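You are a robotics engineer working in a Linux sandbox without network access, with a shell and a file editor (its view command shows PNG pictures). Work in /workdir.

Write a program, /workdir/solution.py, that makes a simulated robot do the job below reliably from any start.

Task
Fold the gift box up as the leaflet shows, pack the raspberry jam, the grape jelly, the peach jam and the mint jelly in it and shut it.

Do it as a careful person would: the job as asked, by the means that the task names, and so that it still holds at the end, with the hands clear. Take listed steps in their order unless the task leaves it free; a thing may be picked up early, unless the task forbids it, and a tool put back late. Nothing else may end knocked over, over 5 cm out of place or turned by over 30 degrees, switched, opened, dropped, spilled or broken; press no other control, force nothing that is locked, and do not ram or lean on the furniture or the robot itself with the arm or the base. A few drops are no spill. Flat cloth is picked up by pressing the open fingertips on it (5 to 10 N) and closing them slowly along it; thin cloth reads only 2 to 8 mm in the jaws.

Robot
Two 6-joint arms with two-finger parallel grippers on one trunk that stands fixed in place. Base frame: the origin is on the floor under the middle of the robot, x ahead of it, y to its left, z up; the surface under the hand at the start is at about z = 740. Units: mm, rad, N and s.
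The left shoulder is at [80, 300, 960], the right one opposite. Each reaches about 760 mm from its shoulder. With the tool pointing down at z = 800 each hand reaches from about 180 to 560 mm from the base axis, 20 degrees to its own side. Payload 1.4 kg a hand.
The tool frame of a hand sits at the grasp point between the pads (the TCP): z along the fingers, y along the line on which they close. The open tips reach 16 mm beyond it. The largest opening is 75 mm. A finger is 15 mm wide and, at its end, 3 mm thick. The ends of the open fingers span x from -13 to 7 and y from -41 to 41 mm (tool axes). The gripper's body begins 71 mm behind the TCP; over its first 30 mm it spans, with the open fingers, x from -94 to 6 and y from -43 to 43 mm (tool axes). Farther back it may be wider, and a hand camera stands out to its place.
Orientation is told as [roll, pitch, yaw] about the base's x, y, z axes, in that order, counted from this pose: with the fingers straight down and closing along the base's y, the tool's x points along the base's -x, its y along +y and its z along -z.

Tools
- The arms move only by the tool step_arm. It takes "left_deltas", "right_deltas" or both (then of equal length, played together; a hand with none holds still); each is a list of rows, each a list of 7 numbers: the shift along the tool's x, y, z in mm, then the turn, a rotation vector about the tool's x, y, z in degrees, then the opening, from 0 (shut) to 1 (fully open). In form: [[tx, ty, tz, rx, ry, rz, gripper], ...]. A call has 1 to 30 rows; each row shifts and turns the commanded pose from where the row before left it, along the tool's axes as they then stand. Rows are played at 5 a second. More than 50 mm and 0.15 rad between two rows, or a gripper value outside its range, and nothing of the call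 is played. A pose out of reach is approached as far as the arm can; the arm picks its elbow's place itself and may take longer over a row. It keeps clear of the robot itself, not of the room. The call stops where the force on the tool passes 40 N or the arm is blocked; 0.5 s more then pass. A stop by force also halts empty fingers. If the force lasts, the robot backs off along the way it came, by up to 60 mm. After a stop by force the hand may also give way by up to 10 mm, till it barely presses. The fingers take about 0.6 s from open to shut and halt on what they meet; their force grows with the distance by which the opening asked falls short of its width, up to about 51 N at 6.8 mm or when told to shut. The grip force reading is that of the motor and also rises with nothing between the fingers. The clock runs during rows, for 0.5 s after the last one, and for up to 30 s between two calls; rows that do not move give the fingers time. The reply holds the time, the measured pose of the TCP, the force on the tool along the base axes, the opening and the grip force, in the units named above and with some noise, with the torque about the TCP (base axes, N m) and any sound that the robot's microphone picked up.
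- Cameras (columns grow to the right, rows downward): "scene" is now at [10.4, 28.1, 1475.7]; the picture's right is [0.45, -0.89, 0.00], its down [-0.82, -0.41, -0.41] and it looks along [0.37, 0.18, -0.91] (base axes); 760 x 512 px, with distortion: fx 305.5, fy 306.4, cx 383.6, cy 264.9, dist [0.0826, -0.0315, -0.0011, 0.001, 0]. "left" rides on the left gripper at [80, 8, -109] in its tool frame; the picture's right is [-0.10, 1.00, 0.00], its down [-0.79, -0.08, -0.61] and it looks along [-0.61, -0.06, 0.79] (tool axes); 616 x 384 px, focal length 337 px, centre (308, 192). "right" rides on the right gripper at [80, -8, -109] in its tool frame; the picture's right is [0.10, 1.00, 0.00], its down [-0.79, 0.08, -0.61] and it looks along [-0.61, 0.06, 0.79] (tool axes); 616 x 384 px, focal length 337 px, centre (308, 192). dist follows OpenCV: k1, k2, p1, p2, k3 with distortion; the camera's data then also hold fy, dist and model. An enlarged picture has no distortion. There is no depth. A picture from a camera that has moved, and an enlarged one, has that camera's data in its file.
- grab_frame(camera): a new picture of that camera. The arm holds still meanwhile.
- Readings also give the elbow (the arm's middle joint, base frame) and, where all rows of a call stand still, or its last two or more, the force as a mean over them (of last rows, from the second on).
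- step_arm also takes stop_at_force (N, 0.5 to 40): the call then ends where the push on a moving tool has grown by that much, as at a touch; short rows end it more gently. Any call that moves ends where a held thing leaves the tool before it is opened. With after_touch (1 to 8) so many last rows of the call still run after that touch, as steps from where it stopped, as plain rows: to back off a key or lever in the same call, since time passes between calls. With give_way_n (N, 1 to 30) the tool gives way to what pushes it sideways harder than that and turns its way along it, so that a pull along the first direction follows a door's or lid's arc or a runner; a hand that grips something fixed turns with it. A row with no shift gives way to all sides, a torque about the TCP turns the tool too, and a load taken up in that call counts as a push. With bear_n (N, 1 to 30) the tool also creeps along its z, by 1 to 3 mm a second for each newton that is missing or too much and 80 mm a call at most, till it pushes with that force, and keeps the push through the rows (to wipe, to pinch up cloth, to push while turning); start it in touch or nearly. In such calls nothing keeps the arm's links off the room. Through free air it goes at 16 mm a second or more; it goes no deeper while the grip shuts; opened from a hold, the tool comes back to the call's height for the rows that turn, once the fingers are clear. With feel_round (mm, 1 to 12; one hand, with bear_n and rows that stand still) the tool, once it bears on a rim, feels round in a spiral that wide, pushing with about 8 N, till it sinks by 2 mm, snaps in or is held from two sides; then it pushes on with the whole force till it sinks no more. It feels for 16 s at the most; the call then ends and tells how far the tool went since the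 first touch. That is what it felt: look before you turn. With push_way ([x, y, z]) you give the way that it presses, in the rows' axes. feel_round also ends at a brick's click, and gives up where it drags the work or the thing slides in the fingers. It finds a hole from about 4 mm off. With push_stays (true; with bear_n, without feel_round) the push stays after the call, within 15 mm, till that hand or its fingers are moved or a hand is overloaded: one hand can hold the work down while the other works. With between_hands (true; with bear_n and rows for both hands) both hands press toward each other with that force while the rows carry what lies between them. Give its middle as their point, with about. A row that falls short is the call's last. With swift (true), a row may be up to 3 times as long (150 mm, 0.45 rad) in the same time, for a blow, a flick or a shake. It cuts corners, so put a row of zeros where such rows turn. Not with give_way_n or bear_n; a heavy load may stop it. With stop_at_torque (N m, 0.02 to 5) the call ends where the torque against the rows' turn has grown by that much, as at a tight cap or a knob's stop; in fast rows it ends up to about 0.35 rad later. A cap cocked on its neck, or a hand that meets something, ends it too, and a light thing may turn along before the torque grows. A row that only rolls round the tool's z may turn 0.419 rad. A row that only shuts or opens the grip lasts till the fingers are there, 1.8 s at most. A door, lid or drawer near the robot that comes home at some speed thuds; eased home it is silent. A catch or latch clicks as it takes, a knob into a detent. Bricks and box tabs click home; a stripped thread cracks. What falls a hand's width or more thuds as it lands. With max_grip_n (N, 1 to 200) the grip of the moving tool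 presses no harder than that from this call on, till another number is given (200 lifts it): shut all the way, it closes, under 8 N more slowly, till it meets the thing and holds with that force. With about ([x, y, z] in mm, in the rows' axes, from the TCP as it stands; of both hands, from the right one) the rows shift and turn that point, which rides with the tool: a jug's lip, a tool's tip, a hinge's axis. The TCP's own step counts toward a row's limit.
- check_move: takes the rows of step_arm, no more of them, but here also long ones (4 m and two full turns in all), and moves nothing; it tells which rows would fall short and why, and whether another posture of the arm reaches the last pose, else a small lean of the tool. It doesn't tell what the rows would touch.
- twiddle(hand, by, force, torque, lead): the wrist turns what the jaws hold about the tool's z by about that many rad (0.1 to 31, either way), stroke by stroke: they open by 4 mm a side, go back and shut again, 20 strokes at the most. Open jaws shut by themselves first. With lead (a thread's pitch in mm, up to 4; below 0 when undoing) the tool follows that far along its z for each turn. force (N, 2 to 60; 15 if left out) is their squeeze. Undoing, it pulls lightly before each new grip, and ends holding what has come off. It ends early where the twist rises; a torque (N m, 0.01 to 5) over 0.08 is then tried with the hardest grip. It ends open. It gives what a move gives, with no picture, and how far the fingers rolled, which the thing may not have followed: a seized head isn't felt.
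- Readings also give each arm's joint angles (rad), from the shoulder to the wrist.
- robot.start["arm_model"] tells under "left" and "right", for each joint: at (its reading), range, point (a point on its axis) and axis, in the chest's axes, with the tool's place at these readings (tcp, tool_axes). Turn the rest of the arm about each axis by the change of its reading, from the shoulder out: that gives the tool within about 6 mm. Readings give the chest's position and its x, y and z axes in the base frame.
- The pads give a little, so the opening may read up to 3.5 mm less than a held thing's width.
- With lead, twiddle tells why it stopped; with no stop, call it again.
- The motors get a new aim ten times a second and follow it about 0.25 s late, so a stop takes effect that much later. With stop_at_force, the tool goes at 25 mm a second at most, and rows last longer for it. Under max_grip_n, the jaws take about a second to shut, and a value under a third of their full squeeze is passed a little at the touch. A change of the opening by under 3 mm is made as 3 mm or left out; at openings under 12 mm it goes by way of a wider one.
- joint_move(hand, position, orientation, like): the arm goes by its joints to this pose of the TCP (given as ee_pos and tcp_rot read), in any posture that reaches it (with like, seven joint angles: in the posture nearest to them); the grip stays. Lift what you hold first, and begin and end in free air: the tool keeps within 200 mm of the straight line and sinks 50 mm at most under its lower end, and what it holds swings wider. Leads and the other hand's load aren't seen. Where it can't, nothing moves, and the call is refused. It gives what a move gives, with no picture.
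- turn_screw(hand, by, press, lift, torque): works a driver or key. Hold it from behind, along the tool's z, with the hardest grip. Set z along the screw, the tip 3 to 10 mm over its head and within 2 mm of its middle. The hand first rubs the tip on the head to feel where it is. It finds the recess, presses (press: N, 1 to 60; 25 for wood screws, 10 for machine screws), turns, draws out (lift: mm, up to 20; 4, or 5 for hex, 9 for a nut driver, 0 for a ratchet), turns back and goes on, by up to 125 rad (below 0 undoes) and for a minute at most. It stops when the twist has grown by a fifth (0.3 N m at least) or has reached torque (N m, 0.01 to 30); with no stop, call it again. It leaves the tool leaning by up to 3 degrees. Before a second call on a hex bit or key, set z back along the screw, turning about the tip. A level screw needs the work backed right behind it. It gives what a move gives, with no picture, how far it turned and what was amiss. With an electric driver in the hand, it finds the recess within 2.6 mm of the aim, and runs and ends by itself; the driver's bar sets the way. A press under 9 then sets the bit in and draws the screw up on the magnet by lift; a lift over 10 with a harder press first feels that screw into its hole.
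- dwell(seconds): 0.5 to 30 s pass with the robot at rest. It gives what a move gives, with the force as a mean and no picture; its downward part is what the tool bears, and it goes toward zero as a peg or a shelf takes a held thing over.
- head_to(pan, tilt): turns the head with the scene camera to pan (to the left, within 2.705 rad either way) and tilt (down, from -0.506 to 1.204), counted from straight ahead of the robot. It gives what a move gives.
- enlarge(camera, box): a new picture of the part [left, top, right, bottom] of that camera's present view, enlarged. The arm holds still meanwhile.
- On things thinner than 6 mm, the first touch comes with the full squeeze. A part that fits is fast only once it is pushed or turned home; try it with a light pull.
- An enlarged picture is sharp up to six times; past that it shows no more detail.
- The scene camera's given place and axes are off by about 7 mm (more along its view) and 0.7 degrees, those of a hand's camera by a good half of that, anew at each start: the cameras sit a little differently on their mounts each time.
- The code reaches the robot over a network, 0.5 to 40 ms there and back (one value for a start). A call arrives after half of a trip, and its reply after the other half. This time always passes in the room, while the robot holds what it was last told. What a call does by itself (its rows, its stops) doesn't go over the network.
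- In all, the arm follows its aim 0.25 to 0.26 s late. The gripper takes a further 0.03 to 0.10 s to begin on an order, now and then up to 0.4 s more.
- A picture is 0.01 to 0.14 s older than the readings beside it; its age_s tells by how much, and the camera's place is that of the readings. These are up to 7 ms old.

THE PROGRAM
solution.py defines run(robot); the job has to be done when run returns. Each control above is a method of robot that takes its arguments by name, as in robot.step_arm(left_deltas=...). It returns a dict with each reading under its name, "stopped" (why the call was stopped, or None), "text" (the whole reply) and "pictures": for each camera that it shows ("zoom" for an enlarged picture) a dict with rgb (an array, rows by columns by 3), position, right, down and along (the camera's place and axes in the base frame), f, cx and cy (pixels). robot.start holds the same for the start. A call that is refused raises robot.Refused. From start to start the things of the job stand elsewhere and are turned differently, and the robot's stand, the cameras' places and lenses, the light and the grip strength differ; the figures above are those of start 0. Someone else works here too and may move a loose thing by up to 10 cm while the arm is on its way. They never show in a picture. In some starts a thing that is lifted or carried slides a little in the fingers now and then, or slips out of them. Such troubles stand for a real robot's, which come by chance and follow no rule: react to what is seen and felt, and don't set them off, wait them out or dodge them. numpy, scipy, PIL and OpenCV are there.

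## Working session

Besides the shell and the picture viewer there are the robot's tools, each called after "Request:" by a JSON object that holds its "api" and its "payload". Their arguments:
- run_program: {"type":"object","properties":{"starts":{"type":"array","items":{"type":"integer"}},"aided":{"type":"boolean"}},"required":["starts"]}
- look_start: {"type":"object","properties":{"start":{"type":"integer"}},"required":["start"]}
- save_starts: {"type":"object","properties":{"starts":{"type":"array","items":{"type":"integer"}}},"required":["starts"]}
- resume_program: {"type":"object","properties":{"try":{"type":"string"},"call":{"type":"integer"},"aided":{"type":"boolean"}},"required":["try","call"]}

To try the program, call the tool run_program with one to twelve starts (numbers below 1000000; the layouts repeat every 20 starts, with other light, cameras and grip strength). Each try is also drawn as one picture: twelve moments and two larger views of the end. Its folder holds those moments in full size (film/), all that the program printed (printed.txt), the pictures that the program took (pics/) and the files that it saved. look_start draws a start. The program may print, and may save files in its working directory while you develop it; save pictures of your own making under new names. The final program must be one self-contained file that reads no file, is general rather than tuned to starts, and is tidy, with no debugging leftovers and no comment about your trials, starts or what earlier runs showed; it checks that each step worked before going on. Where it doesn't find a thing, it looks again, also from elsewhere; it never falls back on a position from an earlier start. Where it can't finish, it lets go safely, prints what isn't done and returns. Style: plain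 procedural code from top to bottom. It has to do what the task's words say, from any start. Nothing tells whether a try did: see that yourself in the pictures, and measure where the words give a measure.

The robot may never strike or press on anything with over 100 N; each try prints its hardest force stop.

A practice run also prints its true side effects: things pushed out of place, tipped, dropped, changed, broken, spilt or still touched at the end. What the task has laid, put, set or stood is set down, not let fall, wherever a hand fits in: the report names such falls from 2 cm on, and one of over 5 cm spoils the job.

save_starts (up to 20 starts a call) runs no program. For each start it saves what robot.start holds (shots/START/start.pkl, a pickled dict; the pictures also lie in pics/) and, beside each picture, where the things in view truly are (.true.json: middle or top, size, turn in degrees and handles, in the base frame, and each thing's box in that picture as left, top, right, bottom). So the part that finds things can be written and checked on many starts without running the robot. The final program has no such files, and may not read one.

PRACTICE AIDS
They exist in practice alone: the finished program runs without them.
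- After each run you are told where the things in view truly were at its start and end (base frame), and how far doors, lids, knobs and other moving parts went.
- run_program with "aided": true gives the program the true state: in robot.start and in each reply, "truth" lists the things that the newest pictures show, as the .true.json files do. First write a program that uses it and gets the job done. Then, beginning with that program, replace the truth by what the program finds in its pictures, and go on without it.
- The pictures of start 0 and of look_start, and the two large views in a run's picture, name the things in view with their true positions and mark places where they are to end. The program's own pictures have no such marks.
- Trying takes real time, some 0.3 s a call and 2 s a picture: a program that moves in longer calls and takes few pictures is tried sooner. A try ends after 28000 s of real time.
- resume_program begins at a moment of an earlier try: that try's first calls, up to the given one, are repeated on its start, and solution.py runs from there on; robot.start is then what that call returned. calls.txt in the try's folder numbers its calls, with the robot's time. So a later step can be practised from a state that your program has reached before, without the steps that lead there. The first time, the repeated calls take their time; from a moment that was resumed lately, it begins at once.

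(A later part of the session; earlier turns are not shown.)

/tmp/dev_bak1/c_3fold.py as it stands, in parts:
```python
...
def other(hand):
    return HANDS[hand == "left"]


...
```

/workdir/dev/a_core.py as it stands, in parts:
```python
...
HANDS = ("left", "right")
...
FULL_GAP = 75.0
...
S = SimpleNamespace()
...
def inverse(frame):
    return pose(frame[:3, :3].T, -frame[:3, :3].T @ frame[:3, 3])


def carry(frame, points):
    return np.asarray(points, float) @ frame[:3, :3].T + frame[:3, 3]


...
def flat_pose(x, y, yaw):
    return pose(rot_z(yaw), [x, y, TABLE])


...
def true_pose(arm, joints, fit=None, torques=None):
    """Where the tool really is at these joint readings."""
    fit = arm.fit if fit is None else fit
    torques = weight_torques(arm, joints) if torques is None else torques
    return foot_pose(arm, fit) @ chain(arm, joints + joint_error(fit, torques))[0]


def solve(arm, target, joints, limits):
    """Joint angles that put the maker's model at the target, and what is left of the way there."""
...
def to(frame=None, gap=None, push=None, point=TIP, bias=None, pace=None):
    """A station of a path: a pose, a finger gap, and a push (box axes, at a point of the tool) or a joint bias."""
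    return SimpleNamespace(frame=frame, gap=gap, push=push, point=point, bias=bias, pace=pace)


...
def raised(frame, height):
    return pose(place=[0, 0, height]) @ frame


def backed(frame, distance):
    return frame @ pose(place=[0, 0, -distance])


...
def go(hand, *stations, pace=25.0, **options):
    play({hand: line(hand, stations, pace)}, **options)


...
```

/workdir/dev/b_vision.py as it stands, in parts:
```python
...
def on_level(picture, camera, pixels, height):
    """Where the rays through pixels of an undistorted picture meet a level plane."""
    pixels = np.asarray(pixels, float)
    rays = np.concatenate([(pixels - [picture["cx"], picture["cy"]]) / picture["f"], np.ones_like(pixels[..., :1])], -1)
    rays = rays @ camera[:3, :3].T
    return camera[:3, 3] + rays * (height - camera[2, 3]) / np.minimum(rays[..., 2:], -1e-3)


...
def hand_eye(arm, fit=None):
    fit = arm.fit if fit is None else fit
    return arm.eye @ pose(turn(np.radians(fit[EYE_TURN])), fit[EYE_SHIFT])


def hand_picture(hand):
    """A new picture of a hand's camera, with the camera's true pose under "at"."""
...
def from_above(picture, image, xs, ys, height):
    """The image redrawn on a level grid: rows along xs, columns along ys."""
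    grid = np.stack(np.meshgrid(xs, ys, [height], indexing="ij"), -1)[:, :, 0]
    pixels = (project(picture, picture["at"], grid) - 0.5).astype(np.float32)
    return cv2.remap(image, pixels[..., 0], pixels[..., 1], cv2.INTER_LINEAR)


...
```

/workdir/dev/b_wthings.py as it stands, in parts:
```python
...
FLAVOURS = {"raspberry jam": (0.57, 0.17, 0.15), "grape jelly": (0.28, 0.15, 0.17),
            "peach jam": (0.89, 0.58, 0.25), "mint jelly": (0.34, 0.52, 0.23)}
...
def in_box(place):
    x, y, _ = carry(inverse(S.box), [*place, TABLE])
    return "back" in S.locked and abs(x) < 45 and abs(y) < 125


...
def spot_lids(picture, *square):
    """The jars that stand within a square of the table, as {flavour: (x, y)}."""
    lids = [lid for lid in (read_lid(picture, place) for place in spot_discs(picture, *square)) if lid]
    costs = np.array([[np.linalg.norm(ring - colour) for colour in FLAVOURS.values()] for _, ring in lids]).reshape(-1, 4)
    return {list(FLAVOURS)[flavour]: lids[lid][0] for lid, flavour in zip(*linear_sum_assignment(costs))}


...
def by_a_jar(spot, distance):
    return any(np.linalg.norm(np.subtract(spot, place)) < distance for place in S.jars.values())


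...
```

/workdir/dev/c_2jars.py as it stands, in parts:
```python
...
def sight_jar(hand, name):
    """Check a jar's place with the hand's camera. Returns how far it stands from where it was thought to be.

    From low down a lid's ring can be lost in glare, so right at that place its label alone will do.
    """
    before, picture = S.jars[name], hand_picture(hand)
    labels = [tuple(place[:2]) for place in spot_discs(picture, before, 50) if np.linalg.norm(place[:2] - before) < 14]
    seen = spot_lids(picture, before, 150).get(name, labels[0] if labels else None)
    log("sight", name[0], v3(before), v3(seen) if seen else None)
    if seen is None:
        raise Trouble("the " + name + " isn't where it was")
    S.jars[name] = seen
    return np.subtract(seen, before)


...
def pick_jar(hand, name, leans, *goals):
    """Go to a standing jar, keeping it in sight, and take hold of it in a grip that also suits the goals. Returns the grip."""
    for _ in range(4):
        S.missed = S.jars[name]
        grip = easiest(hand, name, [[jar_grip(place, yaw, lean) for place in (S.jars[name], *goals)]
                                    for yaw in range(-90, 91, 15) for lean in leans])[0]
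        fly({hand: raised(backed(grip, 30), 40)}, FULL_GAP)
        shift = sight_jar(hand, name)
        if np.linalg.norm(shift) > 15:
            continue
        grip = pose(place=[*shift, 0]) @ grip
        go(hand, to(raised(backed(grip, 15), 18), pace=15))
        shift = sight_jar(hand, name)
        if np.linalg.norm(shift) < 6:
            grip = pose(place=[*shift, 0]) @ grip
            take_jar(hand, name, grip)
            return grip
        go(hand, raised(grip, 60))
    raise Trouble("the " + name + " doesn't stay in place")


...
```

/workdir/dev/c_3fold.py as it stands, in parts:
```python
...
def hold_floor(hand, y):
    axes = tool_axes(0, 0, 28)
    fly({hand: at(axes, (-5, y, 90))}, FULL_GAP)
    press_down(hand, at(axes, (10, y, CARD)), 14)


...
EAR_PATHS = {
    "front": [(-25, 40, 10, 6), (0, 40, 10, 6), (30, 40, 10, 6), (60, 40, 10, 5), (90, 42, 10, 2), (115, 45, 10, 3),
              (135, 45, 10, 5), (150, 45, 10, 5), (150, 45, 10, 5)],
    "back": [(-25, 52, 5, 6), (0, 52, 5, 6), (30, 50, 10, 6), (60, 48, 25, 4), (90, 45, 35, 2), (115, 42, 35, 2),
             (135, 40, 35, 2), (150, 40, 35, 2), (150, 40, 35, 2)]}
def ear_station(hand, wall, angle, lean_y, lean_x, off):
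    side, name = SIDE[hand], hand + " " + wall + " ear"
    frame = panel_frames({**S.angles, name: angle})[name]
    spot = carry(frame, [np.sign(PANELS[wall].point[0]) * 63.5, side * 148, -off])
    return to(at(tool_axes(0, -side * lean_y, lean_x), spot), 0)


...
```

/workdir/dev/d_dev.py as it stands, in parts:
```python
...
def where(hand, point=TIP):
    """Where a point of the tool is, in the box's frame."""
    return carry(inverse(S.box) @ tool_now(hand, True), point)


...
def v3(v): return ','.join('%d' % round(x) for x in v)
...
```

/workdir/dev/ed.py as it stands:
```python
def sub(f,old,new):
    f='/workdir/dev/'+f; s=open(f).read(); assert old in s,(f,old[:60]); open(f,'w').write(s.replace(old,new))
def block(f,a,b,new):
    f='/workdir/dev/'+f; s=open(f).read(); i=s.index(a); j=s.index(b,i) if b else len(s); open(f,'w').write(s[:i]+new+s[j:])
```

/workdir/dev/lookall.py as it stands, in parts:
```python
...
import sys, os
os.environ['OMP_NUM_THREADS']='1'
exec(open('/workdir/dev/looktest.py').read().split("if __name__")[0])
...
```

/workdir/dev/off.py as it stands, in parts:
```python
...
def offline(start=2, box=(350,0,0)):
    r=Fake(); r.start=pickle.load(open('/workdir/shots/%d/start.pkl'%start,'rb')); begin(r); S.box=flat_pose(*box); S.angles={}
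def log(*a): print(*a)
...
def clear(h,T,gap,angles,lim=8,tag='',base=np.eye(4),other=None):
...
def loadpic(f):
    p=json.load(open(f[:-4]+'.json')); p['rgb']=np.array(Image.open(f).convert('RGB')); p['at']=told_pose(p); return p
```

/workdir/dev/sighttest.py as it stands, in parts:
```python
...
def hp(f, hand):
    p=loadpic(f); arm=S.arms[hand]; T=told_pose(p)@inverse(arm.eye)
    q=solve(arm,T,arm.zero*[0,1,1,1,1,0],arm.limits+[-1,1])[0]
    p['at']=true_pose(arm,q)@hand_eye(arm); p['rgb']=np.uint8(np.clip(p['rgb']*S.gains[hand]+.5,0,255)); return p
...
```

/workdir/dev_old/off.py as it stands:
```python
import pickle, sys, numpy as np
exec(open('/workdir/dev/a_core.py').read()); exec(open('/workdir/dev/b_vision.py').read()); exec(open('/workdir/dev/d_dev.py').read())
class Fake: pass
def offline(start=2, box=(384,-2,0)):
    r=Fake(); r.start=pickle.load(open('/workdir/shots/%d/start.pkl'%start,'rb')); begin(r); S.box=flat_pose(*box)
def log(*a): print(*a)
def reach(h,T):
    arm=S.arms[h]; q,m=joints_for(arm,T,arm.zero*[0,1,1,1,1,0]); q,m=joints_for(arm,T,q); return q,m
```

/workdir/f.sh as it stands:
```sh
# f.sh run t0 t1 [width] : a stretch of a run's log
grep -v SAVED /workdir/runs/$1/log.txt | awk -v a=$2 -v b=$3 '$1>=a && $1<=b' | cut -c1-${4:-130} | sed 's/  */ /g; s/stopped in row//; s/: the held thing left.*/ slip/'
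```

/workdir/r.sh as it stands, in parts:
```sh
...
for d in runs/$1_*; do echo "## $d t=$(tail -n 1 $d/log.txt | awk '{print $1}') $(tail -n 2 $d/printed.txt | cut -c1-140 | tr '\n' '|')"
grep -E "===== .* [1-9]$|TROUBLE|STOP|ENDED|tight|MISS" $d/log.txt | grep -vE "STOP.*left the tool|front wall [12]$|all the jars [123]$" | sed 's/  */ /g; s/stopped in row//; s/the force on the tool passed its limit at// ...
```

```bash
cd /workdir; sh f.sh 080_start227 0 110 130 | grep -v " view " | head -30; cat dev/b_wthings.py | head -130; ls runs/080_start227/pics | grep png | sed -n 18,36p | tr '\n' ' '
```

```text
 4.0 blank [271.2 72.3] -11.8 692
 5.4 leaflet [[582.7258992997816, -93.23000000000002], [570.6464908448862, 341.77]]
 5.4 jars {'g': '296,509', 'r': '338,394', 'p': '365,-326', 'm': '424,-202'} None
 38.8 blank [271.3 72.3] -11.9 695
 38.8 jars {'g': '296,509', 'r': '338,394', 'p': '365,-326', 'm': '424,-202'} None
 38.8 ===== stand the jars aside 0
 38.8 aside r 338,394 390,460 True
 42.0 sight r 338,394 336,396
 43.2 sight r 336,396 336,397
 47.2 jar l -3,330,28 e 0,1,-1 F 0,0,0 g42 
 55.2 aside p 365,-326 520,-330 True
 58.7 sight p 365,-326 362,-325
 60.0 sight p 362,-325 None
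 60.0 TROUBLE the peach jam isn't where it was
 74.6 jars {'g': '296,509', 'r': '394,457', 'm': '424,-202'} 376,-347,0,90
 74.6 ===== stand the jars aside 1
 76.2 seen 376,-347,0,90 374,-324,0,90
 76.2 TROUBLE the peach jam doesn't lie there
 82.9 jars {'g': '296,509', 'r': '394,457', 'p': '365,-326', 'm': '424,-202'} None
 82.9 ===== stand the jars aside 2
 82.9 aside p 365,-326 520,-330 True
 86.8 sight p 365,-326 363,-324
 88.1 sight p 363,-324 None
 88.1 TROUBLE the peach jam isn't where it was
 103.5 jars {'g': '296,509', 'r': '394,457', 'm': '424,-202'} 376,-347,0,90
 103.5 ===== stand the jars aside 3
 105.2 seen 376,-347,0,90 376,-324,0,90
 105.2 TROUBLE the peach jam doesn't lie there


# ---------------------------------------------------------------- the jars and the leaflet in pictures

JAR_HEIGHT = 42.0
JAR_WIDTH = 43.0
# The colour of the ring on each jar's lid, as a share of its label's white.
FLAVOURS = {"raspberry jam": (0.57, 0.17, 0.15), "grape jelly": (0.28, 0.15, 0.17),
            "peach jam": (0.89, 0.58, 0.25), "mint jelly": (0.34, 0.52, 0.23)}


def circle(radius, count=24):
    angles = np.linspace(0, 2 * np.pi, count, endpoint=False)
    return np.reshape(radius, (-1, 1)) * np.c_[np.cos(angles), np.sin(angles), np.zeros(count)]


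def colours_at(picture, points):
    pixels = project(picture, picture["at"], points)
    return np.stack([sample(picture["rgb"][..., k].astype(np.float32), pixels) for k in range(3)], -1)


def in_box(place):
    x, y, _ = carry(inverse(S.box), [*place, TABLE])
    return "back" in S.locked and abs(x) < 45 and abs(y) < 125


def read_lid(picture, place):
    """The middle of a lid near this place and its ring's colour, or None: a white label in a ring in a gold rim."""
    white = np.percentile(colours_at(picture, place + circle(11)), 75, axis=0) + 1
    radii = np.arange(19.5, 10, -0.25)
    pale = colours_at(picture, place + np.array([circle(radius) for radius in radii]))[..., 2] > 0.6 * white[2]
    edge = radii[(pale[:-4] & pale[2:-2] & pale[4:]).argmax(0)]
    edge = np.where(np.abs(edge - np.median(edge)) < 2.5, edge, np.median(edge))
    ring, *rims = (colours_at(picture, place + circle(edge + beyond)) / white for beyond in (1.8, 3.3, 4.5))
    golden = np.mean(np.any([(rim[:, 0] > rim[:, 2] + 0.1) & (rim[:, 1] > rim[:, 2] + 0.03) for rim in rims], axis=0))
    if VERBOSE: log("lid", place[:2], "gold %.2f edge %.1f" % (golden, np.median(edge)), (100 * np.median(ring, axis=0)).round(), white)  # dev
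    if golden < 0.65 or np.mean(ring[:, 2] < 0.55) < 0.8 or not 12.5 < np.median(edge) < 17.5:
        return None
    return tuple((place + 2 * circle(edge).mean(0))[:2]), np.median(ring, axis=0)


def spot_discs(picture, middle, size, height=TABLE + JAR_HEIGHT):
    """The places of pale discs as large as a lid's label, within a square of the table.

    They are matched as a whole with the writing rubbed out and, since the rim may glare, also by their edge alone.
    """
    xs, ys = (np.arange(centre - size, centre + size, 1.0) for centre in middle)
    view = from_above(picture, picture["rgb"].min(2).astype(np.float32), xs, ys, height)
    plain = cv2.morphologyEx(view, cv2.MORPH_CLOSE, cv2.getStructuringElement(cv2.MORPH_ELLIPSE, (5, 5)))
    radius = np.hypot(*np.mgrid[-21:22, -21:22]).astype(np.float32)
    model = np.where(radius < 21, np.clip(15.3 - radius, 0, 1) - 0.5, 0)
    whole = cv2.matchTemplate(plain, model, cv2.TM_CCOEFF_NORMED)
    edge = cv2.matchTemplate(view, model, cv2.TM_CCOEFF_NORMED, mask=np.uint8((radius > 9) & (radius < 20)))
    score = cv2.GaussianBlur(np.fmax(whole, np.where(edge < 1, edge - 0.1, 0)), (0, 0), 0.7)
    peaks = np.argwhere((score > 0.55) & (score == cv2.dilate(score, np.ones((25, 25), np.uint8))) & (plain[21:-21, 21:-21] > 20))
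    return [np.array([xs[row + 21], ys[column + 21], height]) for row, column in peaks]


def spot_lids(picture, *square):
    """The jars that stand within a square of the table, as {flavour: (x, y)}."""
    lids = [lid for lid in (read_lid(picture, place) for place in spot_discs(picture, *square)) if lid]
    costs = np.array([[np.linalg.norm(ring - colour) for colour in FLAVOURS.values()] for _, ring in lids]).reshape(-1, 4)
    return {list(FLAVOURS)[flavour]: lids[lid][0] for lid, flavour in zip(*linear_sum_assignment(costs))}


def lying_match(picture, gold, strange, jar):
    """How well a fallen jar (x, y, z, heading and dip of its lid) explains a picture: a gold band at one end of a body."""
    axis = rot_z(jar[3]) @ rot_y(jar[4])[:, 0]
    across = unit(np.cross(picture["at"][:3, 3] - jar[:3], axis))
    facing = np.cross(axis, across)

    def mean(image, alongs, radius=JAR_WIDTH / 2, angles=(-1.1, -0.7, -0.25, 0.25, 0.7, 1.1)):
        points = [jar[:3] + along * axis + radius * (np.cos(angle) * facing + np.sin(angle) * across)
                  for along in alongs for angle in angles]
        return sample(image, project(picture, picture["at"], points)).mean()

    return (mean(gold, (13, 16, 19)) - 0.6 * mean(gold, (-6, 8, 24)) + 0.6 * mean(strange, (-12, -6, 0, 6), 17)
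            - 0.3 * mean(strange, (-10, 0, 16), 26, (-1.57, 1.57)))


def tints_of(rgb):
    """The logarithms of red and of blue over green."""
    return np.log((rgb[..., ::2] + 4) / (rgb[..., 1:2] + 4))


def by_a_jar(spot, distance):
    return any(np.linalg.norm(np.subtract(spot, place)) < distance for place in S.jars.values())


def spot_lying(picture, middle, size):
    """A jar on its side or its lid, within a square of the green table, as (x, y, heading and dip of its lid), or None."""
    tints = tints_of(cv2.GaussianBlur(picture["rgb"].astype(np.float32), (0, 0), 0.5))
    gold = np.clip((-tints[..., 1] - 0.42) / 0.2, 0, 1) * np.clip((0.3 - np.abs(tints[..., 0] - 0.12)) / 0.1, 0, 1)
    xs, ys = (np.arange(centre - size, centre + size, 2.0) for centre in middle)
    view = cv2.GaussianBlur(from_above(picture, gold, xs, ys, TABLE + 36), (0, 0), 2.5)
    best = (0.85, None)
    for row, column in np.argwhere((view > 0.15) & (view == cv2.dilate(view, np.ones((15, 15), np.uint8)))):
        spot = np.array([xs[row], ys[column], TABLE + JAR_WIDTH / 2])
        ground = np.median(tints_of(colours_at(picture, spot + circle(55))), axis=0)
        if ground[0] > -0.1 or by_a_jar(spot[:2], 32):
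            continue
        strange = np.clip((np.linalg.norm(tints - ground, axis=2) - 0.08) / 0.12, 0, 1).astype(np.float32)
        merit = partial(lying_match, picture, gold, strange)
        seeds = sorted((np.r_[spot - 16 * rot_z(heading)[:, 0], heading, 0] for heading in range(0, 360, 15)), key=merit)
        away = unit((spot - picture["at"][:3, 3]) * [1, 1, 0])
        for seed in seeds[-3:] + [max((np.r_[spot + far * away, 0, 90] for far in range(10, 90, 5)), key=merit)]:
            jar = climb(merit, seed, np.diag([1, 1, 0, 3, 0])[[0, 1, 3]], (4, 2, 1))
            best = max(best, (merit(jar), tuple(jar[[0, 1, 3, 4]])), key=lambda pair: pair[0])
    return best[1]


def missing_jars():
    return [name for name in FLAVOURS if name not in S.jars and name not in S.packed]


def find_jars():
    """Look for the jars that aren't packed yet; if one is missing, also with the head turned and the hands elsewhere.

    A jar that a hand half hides can look like a fallen one. A lid where a hand has just found no standing jar may belong
    to one that lies facing the camera.
    """
    missed, S.missed, S.jars, lying = S.missed, None, {}, []
    for pan in (0.0, 0.45, -0.45):
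        if pan:
            fly({hand: pose(DOWN, [300, 270 * SIDE[hand], 980]) for hand in HANDS}, FULL_GAP)
            turn_head(pan)
        pictures = {side: scene_picture([[x, side * y, TABLE + 40] for x in (170, 740) for y in (-40, 640)]) for side in (1, -1)}
        for side, picture in pictures.items():
            for name, place in spot_lids(picture, (450, side * 330), 400).items():
                fallen = missed and np.linalg.norm(np.subtract(place, missed)) < 25 and spot_lying(picture, place, 70)
033_right.png 037_scene.png 038_zoom.png 039_zoom.png 040_zoom.png 042_left.png 044_left.png 056_right.png 058_right.png 065_zoom.png 066_zoom.png 069_scene.png 070_zoom.png 071_zoom.png 074_scene.png 076_right.png 083_zoom.png 084_zoom.png 087_right.png 
```

```bash
cd /workdir; sed -n 130,150p dev/b_wthings.py; python3 - <<'E'
from PIL import Image
p='runs/080_start227/pics/'
W=Image.new('RGB',(1232,768))
for i,n in enumerate(['056_right','058_right','076_right','066_zoom']): W.paste(Image.open(p+n+'.png').resize((616,384)),(i%2*616,i//2*384))
W.save('/tmp/a.png')
E
```

```text
                fallen = missed and np.linalg.norm(np.subtract(place, missed)) < 25 and spot_lying(picture, place, 70)
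                if not (name in S.packed or in_box(place) or fallen):
                    S.jars.setdefault(name, place)
        if missing_jars():
            lying = [spot_lying(picture, (450, side * 330), 400) for side, picture in pictures.items()] + lying
        S.lying = next((jar for jar in lying if jar and missing_jars() and not by_a_jar(jar[:2], 38)), None)
        if not missing_jars() or pan and S.lying:
            break
    if pan:
        park(*HANDS)
        turn_head(0.0)
    log("jars", {name[0]: v3(place) for name, place in S.jars.items()}, S.lying and v3(S.lying))


def spot_leaflet(picture):
    """Points on the leaflet, which leans back on its stand behind the blank; none if it isn't seen."""
    xs, ys = np.arange(S.box[0, 3] + 200, S.box[0, 3] + 480, 3.0), np.arange(-520, 700, 3.0)
    rgb = from_above(picture, picture["rgb"], xs, ys, TABLE + 3).astype(np.float32)
    pale = rgb.min(2) > np.maximum(0.75 * rgb.max(2), 0.62 * np.percentile(rgb.min(2), 97))
    _, labels, stats, _ = cv2.connectedComponentsWithStats(cv2.morphologyEx(np.uint8(pale), cv2.MORPH_CLOSE, np.ones((3, 3))))
    green = from_above(picture, redness(picture), xs, ys, TABLE) < -0.08
```

View /tmp/a.png

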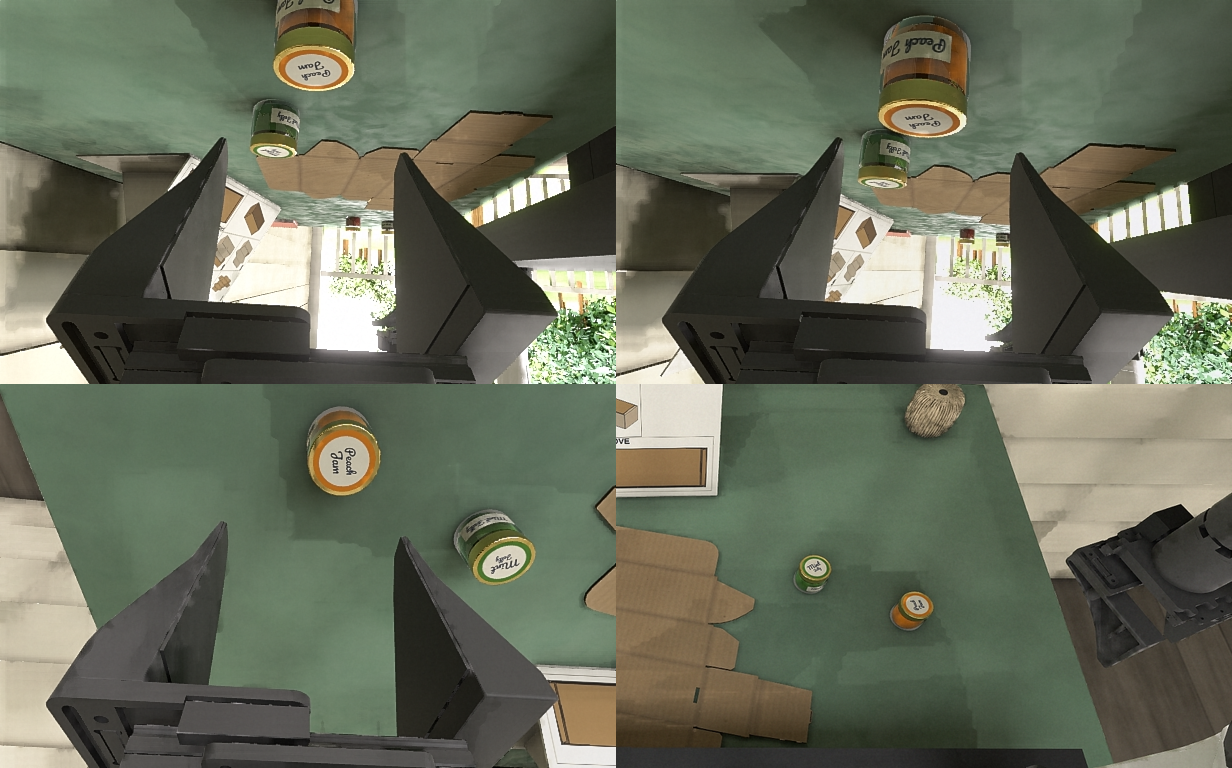

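```bash
cd /workdir; cat dev/sighttest.py | head -30; cat > dev/sightset.py <<'E'
"""collect every jar sighting of some runs: picture with its calibrated pose, and the place expected"""
import os,re
exec(open('/workdir/dev/off.py').read())
out=[]
for run in sorted(glob.glob('/workdir/runs/07[1-9]_*')+glob.glob('/workdir/runs/08*')):
    if not os.path.exists(run+'/log.txt'): continue
    st0=run+'/cal.pkl' if os.path.exists(run+'/cal.pkl') else run+'/stand_the_jars_aside0.pkl'
    if not os.path.exists(st0): continue
    vars(S).update(pickle.load(open(st0,'rb')))
    sights=[l.split() for l in open(run+'/log.txt') if ' sight ' in l]
    calls=[l.split() for l in open(run+'/calls.txt')]
    pics=sorted(glob.glob(run+'/pics/*.png')); pics=[p for p in pics if not os.path.basename(p).startswith('000')]
    takes=[c for c in calls if c[3] in('grab_frame','enlarge','head_to')]
    js={p:json.load(open(p[:-4]+'.json')) for p in pics if 'left' in p or 'right' in p}
    grabs=[c for c in calls if c[3]=='grab_frame']
    # hand pictures in order; scene grabs follow a head_to
    hg=[c for c in grabs if calls[int(c[0])-2][3]!='head_to']; hp=list(js)
    if len(hg)!=len(hp): print(run,len(hg),len(hp)); continue
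    for i,s in enumerate(sights):
        k=int(np.argmin([abs(float(c[1])-float(s[0])) for c in hg])); f=hp[k]; h='left' if 'left' in os.path.basename(f) else 'right'; arm=S.arms[h]
        p=loadpic(f); rp=p['at']@inverse(arm.eye); q=solve(arm,rp,reach(h,rp)[0],arm.limits+[-1,1])[0]
        p['at']=true_pose(arm,q)@hand_eye(arm); p['rgb']=np.uint8(np.clip(p['rgb']*S.gains[h]+.5,0,255))
        out.append(dict(f=f[14:],p=p,name=s[2],before=eval(s[3]),seen=eval(s[4])))
pickle.dump(out,open('/tmp/sights.pkl','wb')); print(len(out))
E
python3 dev/sightset.py; cat > /tmp/t5.py <<'E'
exec(open('/workdir/dev/off.py').read())
D=pickle.load(open('/tmp/sights.pkl','rb')); offline(2)
rows=[]
for d in D:
    p=d['p']; c=d['seen'] or d['before']; xs,ys=(np.arange(m-28,m+28,1.) for m in c)
    view=from_above(p,p['rgb'].min(2).astype(np.float32),xs,ys,782)
    plain=cv2.morphologyEx(view,cv2.MORPH_CLOSE,cv2.getStructuringElement(cv2.MORPH_ELLIPSE,(5,5)))
    radius=np.hypot(*np.mgrid[-21:22,-21:22]).astype(np.float32); model=np.where(radius<21,np.clip(15.3-radius,0,1)-.5,0)
    w=cv2.matchTemplate(plain,model,cv2.TM_CCOEFF_NORMED); e=cv2.matchTemplate(view,model,cv2.TM_CCOEFF_NORMED,mask=np.uint8((radius>9)&(radius<20)))
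    sc=cv2.GaussianBlur(np.fmax(w,np.where(e<1,e-.1,0)),(0,0),.7).max(); v=p['at'][:3,3]-[*c,782]
    rows.append((sc,np.degrees(np.arcsin(v[2]/np.linalg.norm(v))),d,from_above(p,p['rgb'],xs,ys,782)))
rows.sort(key=lambda r:r[0]); W=Image.new('RGB',(1200,300))
for i,(sc,el,d,im) in enumerate(rows[:16]):
    print('%.2f el %.0f'%(sc,el),d['f'][4:12],d['name'],d['seen'] is not None,end='; '); W.paste(Image.fromarray(im).resize((150,150),Image.BICUBIC),(i%8*150,i//8*150))
W.save('/tmp/a.png')
E
python3 /tmp/t5.py
```

```text
exec(open('/workdir/dev/off.py').read())
import re
def hp(f, hand):
    p=loadpic(f); arm=S.arms[hand]; T=told_pose(p)@inverse(arm.eye)
    q=solve(arm,T,arm.zero*[0,1,1,1,1,0],arm.limits+[-1,1])[0]
    p['at']=true_pose(arm,q)@hand_eye(arm); p['rgb']=np.uint8(np.clip(p['rgb']*S.gains[hand]+.5,0,255)); return p
def sights(run):
    vars(S).update(pickle.load(open(run+'/cal.pkl','rb')))
    if not hasattr(S,'gains'): S.gains={c: colour_gains({"rgb": cv2.imread(run+"/pics/000_%s.png"%c)[..., ::-1]}) for c in ("scene", *HANDS)}
    L=[l.split() for l in open(run+'/log.txt') if ' sight ' in l]; calls=[l.split() for l in open(run+'/calls.txt')]
    grabs=[c for c in calls if len(c)>3 and c[3] in('grab_frame','enlarge')]
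    pics=[f for f in sorted(glob.glob(run+'/pics/*.png')) if not f.split('/')[-1].startswith('000')]
    return L,grabs,pics
if __name__=='__main__':
    run='runs/058_start31'; L,g,pics=sights(run); print(len(g),len(pics))
    VERBOSE=True
    for f in ('605','618'):
        p=hp(run+'/pics/%s_right.png'%f,'right'); print(f,p['at'][:3,3]); print(spot_lids(p,(344,-450),150))
/workdir/runs/071_start142 41 0
/workdir/runs/071_start144 43 0
/workdir/runs/071_start145 49 0
/workdir/runs/071_start146 47 0
/workdir/runs/071_start148 45 0
/workdir/runs/071_start152 47 0
/workdir/runs/071_start154 45 0
/workdir/runs/071_start155 43 0
/workdir/runs/071_start158 45 0
/workdir/runs/071_start159 43 0
/workdir/runs/071_start161 45 0
/workdir/runs/071_start167 17 0
554
0.01 el 60 start173 g False; 0.09 el 60 start214 p False; 0.27 el 60 start125 p False; 0.30 el 23 start170 r False; 0.40 el 23 start227 p False; 0.40 el 23 start227 p False; 0.41 el 24 start227 p False; 0.49 el 20 start220 r True; 0.53 el 22 start227 p False; 0.54 el 31 start227 p True; 0.54 el 31 start227 p True; 0.56 el 31 start227 p True; 0.60 el 31 start227 p True; 0.62 el 23 start163 r True; 0.62 el 30 start227 p True; 0.63 el 60 start218 m True; 
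```

View /tmp/a.png

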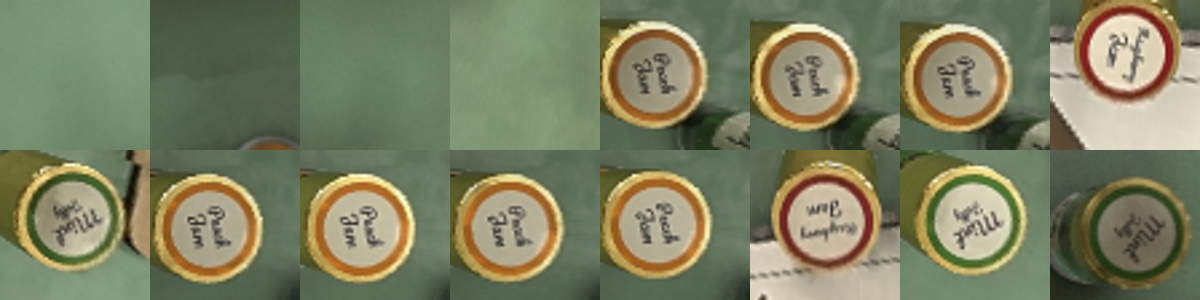

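```bash
cd /workdir; cat > /tmp/t6.py <<'E'
exec(open('/workdir/dev/off.py').read())
D=pickle.load(open('/tmp/sights.pkl','rb')); offline(2)
radius=np.hypot(*np.mgrid[-21:22,-21:22]).astype(np.float32); model=np.where(radius<21,np.clip(15.3-radius,0,1)-.5,0)
def score(p,c,lo,hi,n=35):
    xs,ys=(np.arange(m-n,m+n,1.) for m in c); view=from_above(p,p['rgb'].min(2).astype(np.float32),xs,ys,782)
    plain=cv2.morphologyEx(view,cv2.MORPH_CLOSE,cv2.getStructuringElement(cv2.MORPH_ELLIPSE,(5,5)))
    w=cv2.matchTemplate(plain,model,cv2.TM_CCOEFF_NORMED); e=cv2.matchTemplate(view,model,cv2.TM_CCOEFF_NORMED,mask=np.uint8((radius>lo)&(radius<hi)))
    s=cv2.GaussianBlur(np.fmax(w,np.where(e<1,e-.1,0)),(0,0),.7); k=np.unravel_index(s.argmax(),s.shape); return s.max(),np.hypot(xs[k[0]+21]-c[0],ys[k[1]+21]-c[1])
for lo,hi in ((9,20),(9,18),(11,18),(12,18),(12,17.5),(11,18.7)):
    pos=np.array([score(d['p'],d['seen'] or d['before'],lo,hi) for d in D if d['seen'] or '227' in d['f']])
    neg=np.array([score(d['p'],np.add(d['before'],o),lo,hi)[0] for d in D[::2] for o in ((35,0),(-35,0),(0,35),(0,-35))])
    print(lo,hi,'jar',np.sort(pos[:,0])[:8].round(2).tolist(),'off max %.1f'%pos[:,1].max(),'none',np.sort(neg)[-4:].round(2).tolist())
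E
python3 /tmp/t6.py
```

```text
9 20 jar [0.4, 0.4, 0.41, 0.53, 0.54, 0.54, 0.56, 0.6] off max 9.0 none [0.5199999809265137, 0.5799999833106995, 0.5899999737739563, 0.8399999737739563]
9 18 jar [0.46, 0.49, 0.5, 0.58, 0.67, 0.68, 0.68, 0.68] off max 9.0 none [0.5199999809265137, 0.5799999833106995, 0.5899999737739563, 0.8399999737739563]
11 18 jar [0.4, 0.43, 0.44, 0.54, 0.64, 0.64, 0.64, 0.65] off max 9.0 none [0.5199999809265137, 0.5799999833106995, 0.5899999737739563, 0.8399999737739563]
12 18 jar [0.4, 0.4, 0.41, 0.53, 0.61, 0.61, 0.62, 0.63] off max 9.0 none [0.5199999809265137, 0.5799999833106995, 0.5899999737739563, 0.8399999737739563]
12 17.5 jar [0.43, 0.44, 0.45, 0.55, 0.63, 0.65, 0.65, 0.66] off max 9.0 none [0.5199999809265137, 0.5799999833106995, 0.5899999737739563, 0.8399999737739563]
11 18.7 jar [0.4, 0.4, 0.41, 0.53, 0.54, 0.55, 0.56, 0.6] off max 9.0 none [0.5199999809265137, 0.5799999833106995, 0.5899999737739563, 0.8399999737739563]
```

```bash
cd /workdir; cat > /tmp/t6.py <<'E'
exec(open('/workdir/dev/off.py').read())
D=pickle.load(open('/tmp/sights.pkl','rb')); offline(2)
radius=np.hypot(*np.mgrid[-21:22,-21:22]).astype(np.float32); model=np.where(radius<21,np.clip(15.3-radius,0,1)-.5,0)
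def score(p,c,kind,lo,hi,n=35):
    xs,ys=(np.arange(m-n,m+n,1.) for m in c); rgb=from_above(p,p['rgb'].astype(np.float32),xs,ys,782); view=rgb.min(2)
    plain=cv2.morphologyEx(view,cv2.MORPH_CLOSE,cv2.getStructuringElement(cv2.MORPH_ELLIPSE,(5,5)))
    w=cv2.matchTemplate(plain,model,cv2.TM_CCOEFF_NORMED); e=cv2.matchTemplate(view,model,cv2.TM_CCOEFF_NORMED,mask=np.uint8((radius>9)&(radius<20)))
    v={'sat':view/(rgb.max(2)+5),'prod':view*view/(rgb.max(2)+5),'plain':plain}[kind]
    g=cv2.matchTemplate(v,model,cv2.TM_CCOEFF_NORMED,mask=np.uint8((radius>lo)&(radius<hi)))
    s=cv2.GaussianBlur(np.fmax(np.fmax(w,np.where(e<1,e-.1,0)),np.where(g<1,g-.1,0)),(0,0),.7); k=np.unravel_index(s.argmax(),s.shape); return float(s.max()),np.hypot(xs[k[0]+21]-c[0],ys[k[1]+21]-c[1])
for a in (('sat',9,20),('sat',9,18),('prod',9,18),('plain',9,18)):
    pos=np.array([score(d['p'],d['seen'] or d['before'],*a) for d in D if d['seen'] or '227' in d['f']])
    neg=np.array([score(d['p'],np.add(d['before'],o),*a)[0] for d in D[::2] for o in ((35,0),(-35,0),(0,35),(0,-35))])
    print(a,'jar',np.sort(pos[:,0])[:8].round(2).tolist(),'off',np.sort(pos[:,1])[-4:].round(1).tolist(),'none',np.sort(neg)[-5:].round(2).tolist())
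E
python3 /tmp/t6.py
```

```text
('sat', 9, 20) jar [0.41, 0.42, 0.43, 0.58, 0.59, 0.59, 0.6, 0.62] off [7.1, 7.3, 8.0, 9.0] none [0.5, 0.52, 0.58, 0.59, 0.84]
('sat', 9, 18) jar [0.63, 0.63, 0.63, 0.67, 0.71, 0.71, 0.72, 0.72] off [7.1, 7.1, 8.0, 9.0] none [0.5, 0.52, 0.58, 0.59, 0.84]
('prod', 9, 18) jar [0.54, 0.56, 0.57, 0.63, 0.68, 0.69, 0.71, 0.71] off [7.1, 7.1, 8.0, 9.0] none [0.5, 0.52, 0.58, 0.59, 0.84]
('plain', 9, 18) jar [0.4, 0.4, 0.41, 0.53, 0.54, 0.54, 0.56, 0.6] off [5.8, 6.7, 7.1, 9.0] none [0.51, 0.54, 0.58, 0.59, 0.84]
```

```bash
cd /workdir; cat > /tmp/e.py <<'E'
exec(open('/workdir/dev/ed.py').read())
sub('b_wthings.py','''    They are matched as a whole with the writing rubbed out and, since the rim may glare, also by their edge alone.
    """
    xs, ys = (np.arange(centre - size, centre + size, 1.0) for centre in middle)
    view = from_above(picture, picture["rgb"].min(2).astype(np.float32), xs, ys, height)
''','''    They are matched as a whole with the writing rubbed out and, since the rim may glare and the label lie in shade,
    also by their edge alone, in brightness and in want of colour.
    """
    xs, ys = (np.arange(centre - size, centre + size, 1.0) for centre in middle)
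    rgb = from_above(picture, picture["rgb"].astype(np.float32), xs, ys, height)
    view = rgb.min(2)
''')
sub('b_wthings.py','''    whole = cv2.matchTemplate(plain, model, cv2.TM_CCOEFF_NORMED)
    edge = cv2.matchTemplate(view, model, cv2.TM_CCOEFF_NORMED, mask=np.uint8((radius > 9) & (radius < 20)))
    score = cv2.GaussianBlur(np.fmax(whole, np.where(edge < 1, edge - 0.1, 0)), (0, 0), 0.7)
''','''    score = cv2.matchTemplate(plain, model, cv2.TM_CCOEFF_NORMED)
    for image, outer in ((view, 20), (view / (rgb.max(2) + 5), 18)):
        edge = cv2.matchTemplate(image, model, cv2.TM_CCOEFF_NORMED, mask=np.uint8((radius > 9) & (radius < outer)))
        score = np.fmax(score, np.where(edge < 1, edge - 0.1, 0))
    score = cv2.GaussianBlur(score, (0, 0), 0.7)
''')
sub('c_2jars.py','''        go(hand, to(raised(backed(grip, 15), 18), pace=15))
        shift = sight_jar(hand, name)
''','''        go(hand, to(raised(backed(grip, 15), 18), pace=15))
        try:
            shift = sight_jar(hand, name)
        except Trouble:
            go(hand, to(raised(backed(grip, 30), 40), pace=15))
            shift = sight_jar(hand, name)
''')
E
cp dev/b_wthings.py /tmp/b_wthings_old.py; python3 /tmp/e.py; cat > /tmp/t7.py <<'E'
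exec(open('/workdir/dev/off.py').read())
D=pickle.load(open('/tmp/sights.pkl','rb')); offline(2)
new=spot_discs; ns=dict(globals()); exec(open('/tmp/b_wthings_old.py').read(),ns); old=ns['spot_discs']
def sight(d,f):
    global spot_discs
    spot_discs=f; name=[n for n in FLAVOURS if n[0]==d['name']][0]; b=d['before']
    labels=[tuple(p[:2]) for p in f(d['p'],b,50) if np.linalg.norm(p[:2]-b)<14]
    s=spot_lids(d['p'],b,150).get(name); return s or (labels[0] if labels else None), s is not None
n=0
for d in D:
    (a,ra),(b,rb)=sight(d,old),sight(d,new)
    if (a is None)!=(b is None) or a and np.linalg.norm(np.subtract(a,b))>1.2 or ra!=rb or '227' in d['f']: print(d['f'][4:],d['name'],d['before'],d['seen'],a and v3(a),ra,b and v3(b),rb)
E
python3 /tmp/t7.py
```

```text
start163/pics/504_right.png m (423, -439) (423, -437) 423,-437 False 423,-438 True
start173/pics/567_right.png m (411, -440) (411, -440) 411,-439 False 411,-440 True
start223/pics/532_right.png m (422, -448) (421, -447) 420,-448 False 419,-449 True
start227/pics/042_left.png r (338, 394) (336, 396) 337,396 True 337,396 True
start227/pics/044_left.png r (336, 396) (336, 397) 336,397 True 336,397 True
start227/pics/056_right.png p (365, -326) (362, -325) None False 363,-330 False
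start227/pics/058_right.png p (362, -325) None None False 363,-332 False
start227/pics/087_right.png p (365, -326) (363, -324) 362,-326 False 363,-331 False
start227/pics/089_right.png p (363, -324) None None False 363,-332 False
start227/pics/118_right.png p (365, -326) (362, -325) 361,-327 False 363,-331 False
start227/pics/120_right.png p (362, -325) None None False 363,-331 False
start227/pics/148_right.png p (365, -326) (362, -324) None False 363,-330 False
start227/pics/150_right.png p (362, -324) (422, -208) None False 363,-333 False
start227/pics/154_right.png p (422, -208) (424, -205) 423,-204 False 422,-206 False
start227/pics/156_right.png p (424, -205) None None False 421,-206 False
start231/pics/554_right.png p (339, -437) (340, -437) 339,-438 False 339,-439 True
```

```bash
cd /workdir; cat > /tmp/e.py <<'E'
exec(open('/workdir/dev/ed.py').read())
sub('c_2jars.py','''    From low down a lid's ring can be lost in glare, so right at that place its label alone will do.
    """
    before, picture = S.jars[name], hand_picture(hand)
    labels = [tuple(place[:2]) for place in spot_discs(picture, before, 50) if np.linalg.norm(place[:2] - before) < 14]
    seen = spot_lids(picture, before, 150).get(name, labels[0] if labels else None)
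''','''    From low down a lid's ring can be lost in glare, so right at that place its label alone will do, and a lid where
    another jar stands is that jar's.
    """
    before, picture = S.jars[name], hand_picture(hand)
    seen = spot_lids(picture, before, 150).get(name)
    if seen is None or by_a_jar(seen, 25, but=name):
        seen = next((tuple(place[:2]) for place in spot_discs(picture, before, 50) if np.linalg.norm(place[:2] - before) < 14), None)
''')
sub('b_wthings.py','''def by_a_jar(spot, distance):
    return any(np.linalg.norm(np.subtract(spot, place)) < distance for place in S.jars.values())''','''def by_a_jar(spot, distance, but=None):
    return any(np.linalg.norm(np.subtract(spot, place)) < distance for name, place in S.jars.items() if name != but)''')
E
python3 /tmp/e.py; cat > /tmp/t8.py <<'E'
import os
os.environ['OMP_NUM_THREADS']='1'
exec(open('/workdir/dev/off.py').read())
from multiprocessing import Pool
cv2.setNumThreads(1)
new=spot_discs; ns=dict(globals()); exec(open('/tmp/b_wthings_old.py').read(),ns); old=ns['spot_discs']
def one(run):
    global spot_discs
    if not os.path.exists(run+'/pack_all_the_jars0.pkl'): return 0,[]
    vars(S).update(pickle.load(open(run+'/pack_all_the_jars0.pkl','rb'))); out=[]; n=0
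    for f in sorted(glob.glob(run+'/pics/*_zoom.png')):
        p=loadpic(f); p['at']=p['at']@S.scene_error; p['rgb']=np.uint8(np.clip(p['rgb']*S.gains['scene']+.5,0,255)); k=int(os.path.basename(f)[:3])
        c=on_level(p,p['at'],[380,256],782)
        if p['f']>1700 and k>330:
            a,b=([v3(carry(inverse(S.box),d)[:2]) for d in g(p,S.box[:2,3],125,785) if in_box(d[:2])] for g in (old,new)); n+=1
            if len(a)!=len(b): out.append((f[-24:],a,b))
        elif abs(c[1])>150 and k%2:
            r=[]
            for g in (old,new): spot_discs=g; r.append(spot_lids(p,(450,np.sign(c[1])*330),400))
            n+=1; r=[{k:v for k,v in x.items() if abs(v[1])>130} for x in r]
            if set(r[0])!=set(r[1]) or any(np.linalg.norm(np.subtract(r[0][k],r[1][k]))>2 for k in r[0]): out.append((f[-24:],*[{k[0]:v3(v) for k,v in x.items()} for x in r]))
    return n,out
with Pool(2) as P:
    R=P.map(one,sorted(glob.glob('/workdir/runs/079_*')+glob.glob('/workdir/runs/080_*')))
print(sum(r[0] for r in R)); [print(*x) for r in R for x in r[1][:3]]
E
time python3 /tmp/t8.py
```

```text
468
real	1m28.979s
user	2m39.628s
sys	0m6.962s
```

```bash
cd /workdir; for r in 080_start224 080_start225 080_start231 079_start219; do grep -v SAVED runs/$r/log.txt | grep -B4 -A2 "STOP.* row 5 " | grep -v TROUBLE | cut -c1-100 | sed 's/  */ /g; s/stopped in row//; s/the force on the tool passed its limit at//'; echo; done; sed -n '/^def fold_ears/,/^def [a-z_]*side/p' dev/c_3fold.py | head -40; sed -n '/^def take_hold/,/^def leave/p;/^def hold_front/,/^$/p' dev/c_3fold.py
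```

```text
 338.8 LOOK 395,4,0 true 395,4,0 front=74 back=76
 338.8 ===== turn the right ears in 0
 344.6 touch l 14,-4,4 e -4,4,-1 F -1,-1,20 g75 
 345.3 press l 14,-4,4 e -4,4,-1 F -1,0,18 g75 
 349.0 STOP  5 (left hand):  40 N (the readin
 350.6 ear TRUTH 
 351.6 f r -59,-147,19 e 4,-1,1 F -3,-1,0 g0 

 423.0 LOOK 423,2,0 true 423,2,0 front=67 back=65 RFE=86 RBE=81
 423.0 ===== turn the left ears in 0
 431.5 touch r 12,5,6 e -2,-5,-3 F 0,1,15 g75 
 432.2 press r 12,5,6 e -2,-5,-3 F -1,1,15 g75 
 436.5 STOP  5 (right hand):  40 N (the readi
 438.1 ear TRUTH 
 439.1 f l -57,146,18 e 0,2,1 F -2,0,0 g0 

 423.3 LOOK 398,11,0 true 398,11,0 front=75 back=72
 423.3 ===== turn the right ears in 0
 429.2 touch l 11,-1,6 e -1,1,-3 F 0,-1,12 g74 
 429.9 press l 10,0,5 e 0,0,-2 F -1,-1,14 g74 
 435.0 STOP  5 (right hand):  40 N (the readi
 445.7 LOOK 400,14,0 true 400,14,0 front=75 back=72 RFE=4 RBE=1

 403.8 LOOK 392,-9,0 true 392,-9,0 front=67 back=66 RFE=85 RBE=82
 403.8 ===== turn the left ears in 0
 413.3 touch r 10,0,4 e 0,0,-1 F -3,-1,17 g75 
 414.0 press r 11,1,5 e -1,-1,-2 F -2,0,18 g75 
 418.4 STOP  5 (right hand):  40 N (the readi
 420.1 ear TRUTH 
 421.1 f l -58,147,17 e 1,1,2 F -2,1,-1 g0 

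def fold_ears(hand):
    hold_floor(other(hand), 0)
    for wall in open_ears(hand):
        stations = [ear_station(hand, wall, *step) for step in EAR_PATHS[wall]]
        fly({hand: backed(stations[0].frame, 100)}, 0)
        go(hand, stations[0])
        snap("ear", (70, 70), (0, 120 * SIDE[hand]))
        follow(hand, stations[1:])
        wait(3)
        go(hand, *[station.frame for station in stations[-3:2:-1]], pace=15)
        go(hand, backed(stations[3].frame, 130))
        S.angles[hand + " " + wall + " ear"] = 85
    lift_off(other(hand))


# The inner fingertip's way over a side wall: x, y, z, lean toward the middle, lean toward the lid, gap. It begins
# either under the flat flap or round one that was rolled before.
ROLL_FLAT = [(0, 236, 30, 52, 10, 0), (0, 220, 67, 60, 10, 0), (0, 192, 96, 62, 15, 0), (0, 155, 115, 58, 20, 0),
             (0, 122, 119, 50, 30, 66), (10, 92, 111, 38, 35, 68)]
ROLL_AGAIN = [(0, 160, 84, 50, 25, 72), (0, 138, 90, 50, 25, 72), (5, 114, 97, 48, 30, 72), (10, 86, 97, 38, 35, 70)]
ROLL_DOWN = [(12, 74, 92, 28, 35, 68), (12, 68, 70, 18, 35, 64), (12, 70, 55, 15, 35, 59), (12, 75, 41, 12, 35, 53),
             (12, 84, 27, 8, 35, 43), (12, 93, 18, 3, 35, 33)]


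def roll_station(hand, x, y, z, lean_y, lean_x, gap):
    side = SIDE[hand]
    point = pad_end(-side, gap)
    return to(at(tool_axes(0, -side * lean_y, lean_x), (x, side * y, z), point), gap, point=point)


def pinch_side_wall(hand):
def take_hold(hand, grip):
    fly({hand: backed(grip, 75)}, 30)
    go(hand, to(grip, pace=15), to(gap=0), max_grip_n=200)
    st(hand, "grip")
    return grip


def tipped(grip, hand, tilt):
    """The grip with the box tipped about that hand's end, which lifts the other end."""
    edge = np.array([0, 150 * SIDE[hand], 0])
    return S.box @ pose(place=edge) @ pose(rot_x(-tilt * SIDE[hand])) @ pose(place=-edge) @ inverse(S.box) @ grip


def leave_front_wall(hand, grip):
```

```bash
cd /workdir; sed -n '/^def hold_floor/,/^$/p' dev/c_3fold.py; grep -h "STOP.* row 5 " runs/080_start224/log.txt | cut -c1-200; grep -A12 "^.* 34[3-5]\.[0-9] s" runs/080_start224/calls.txt | head -9 | tr '\n' ';'; cat > /tmp/t9.py <<'E'
exec(open('/workdir/dev/off.py').read())
vars(S).update(pickle.load(open('/workdir/runs/080_start224/raise_the_back_wall0.pkl','rb')))
S.box=flat_pose(395,4,0); S.angles={'front':74,'back':76}
got={}
def fly(t,gap=None): got.update(t)
def press_down(h,frame,force,gap=FULL_GAP): got[h]=frame
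def go(*a,**k): pass
def st(*a): pass
for hand in HANDS:
    hold_floor(other(hand),0); H=got[other(hand)]
    for wall in ('front','back'):
        s=ear_station(hand,wall,*EAR_PATHS[wall][0]).frame
        for b in (100,50,0): clear(hand,backed(s,b),0,S.angles,tag='%s %d'%(wall,b),other=(other(hand),H,75))
E
python3 /tmp/t9.py
```

```text
def hold_floor(hand, y):
    axes = tool_axes(0, 0, 28)
    fly({hand: at(axes, (-5, y, 90))}, FULL_GAP)
    press_down(hand, at(axes, (10, y, CARD)), 14)

 349.0 STOP stopped in row 5 (left hand): the force on the tool passed its limit at 40 N (the readings are from after the 
236 344.6 s step_arm;237 345.3 s step_arm;238 347.3 s step_arm;239 349.0 s step_arm;240 349.9 s step_arm;241 350.6 s step_arm;242 350.7 s enlarge;243 351.6 s step_arm;244 352.5 s step_arm;front 100 l j2 0.67 q2 2.39 w [ 308.  328. 1050.] | hands 143
front 50 l j2 0.62 q2 2.44 w [ 309.  298. 1012.] | hands 120
front 0 l j2 0.61 q2 2.44 w [312. 269. 973.] | f+/LFE -1@z-2, f-/LFE -1@z0, hands 97
back 100 l j4 0.63 q2 1.56 w [ 479.  372. 1010.] | hands 161
back 50 l j4 0.63 q2 1.63 w [475. 331. 979.] | hands 129
back 0 l j4 0.64 q2 1.66 w [470. 293. 948.] | f+/LBE 6@z-6, f-/LBE 4@z-12, hands 104
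front 100 r j2 0.77 q2 2.28 w [ 335. -314. 1047.] | hands 155
front 50 r j2 0.73 q2 2.32 w [ 337. -285. 1008.] | hands 120
front 0 r j2 0.74 q2 2.31 w [ 340. -256.  969.] | f+/RFE -1@z0, f-/RFE -1@z-2, hands 97
back 100 r j3 0.59 q2 1.39 w [ 507. -354. 1006.] | hands 161
back 50 r j4 0.64 q2 1.46 w [ 502. -314.  975.] | hands 129
back 0 r j4 0.65 q2 1.49 w [ 498. -276.  943.] | f+/RBE 4@z-12, f-/RBE 6@z-6, hands 104
```

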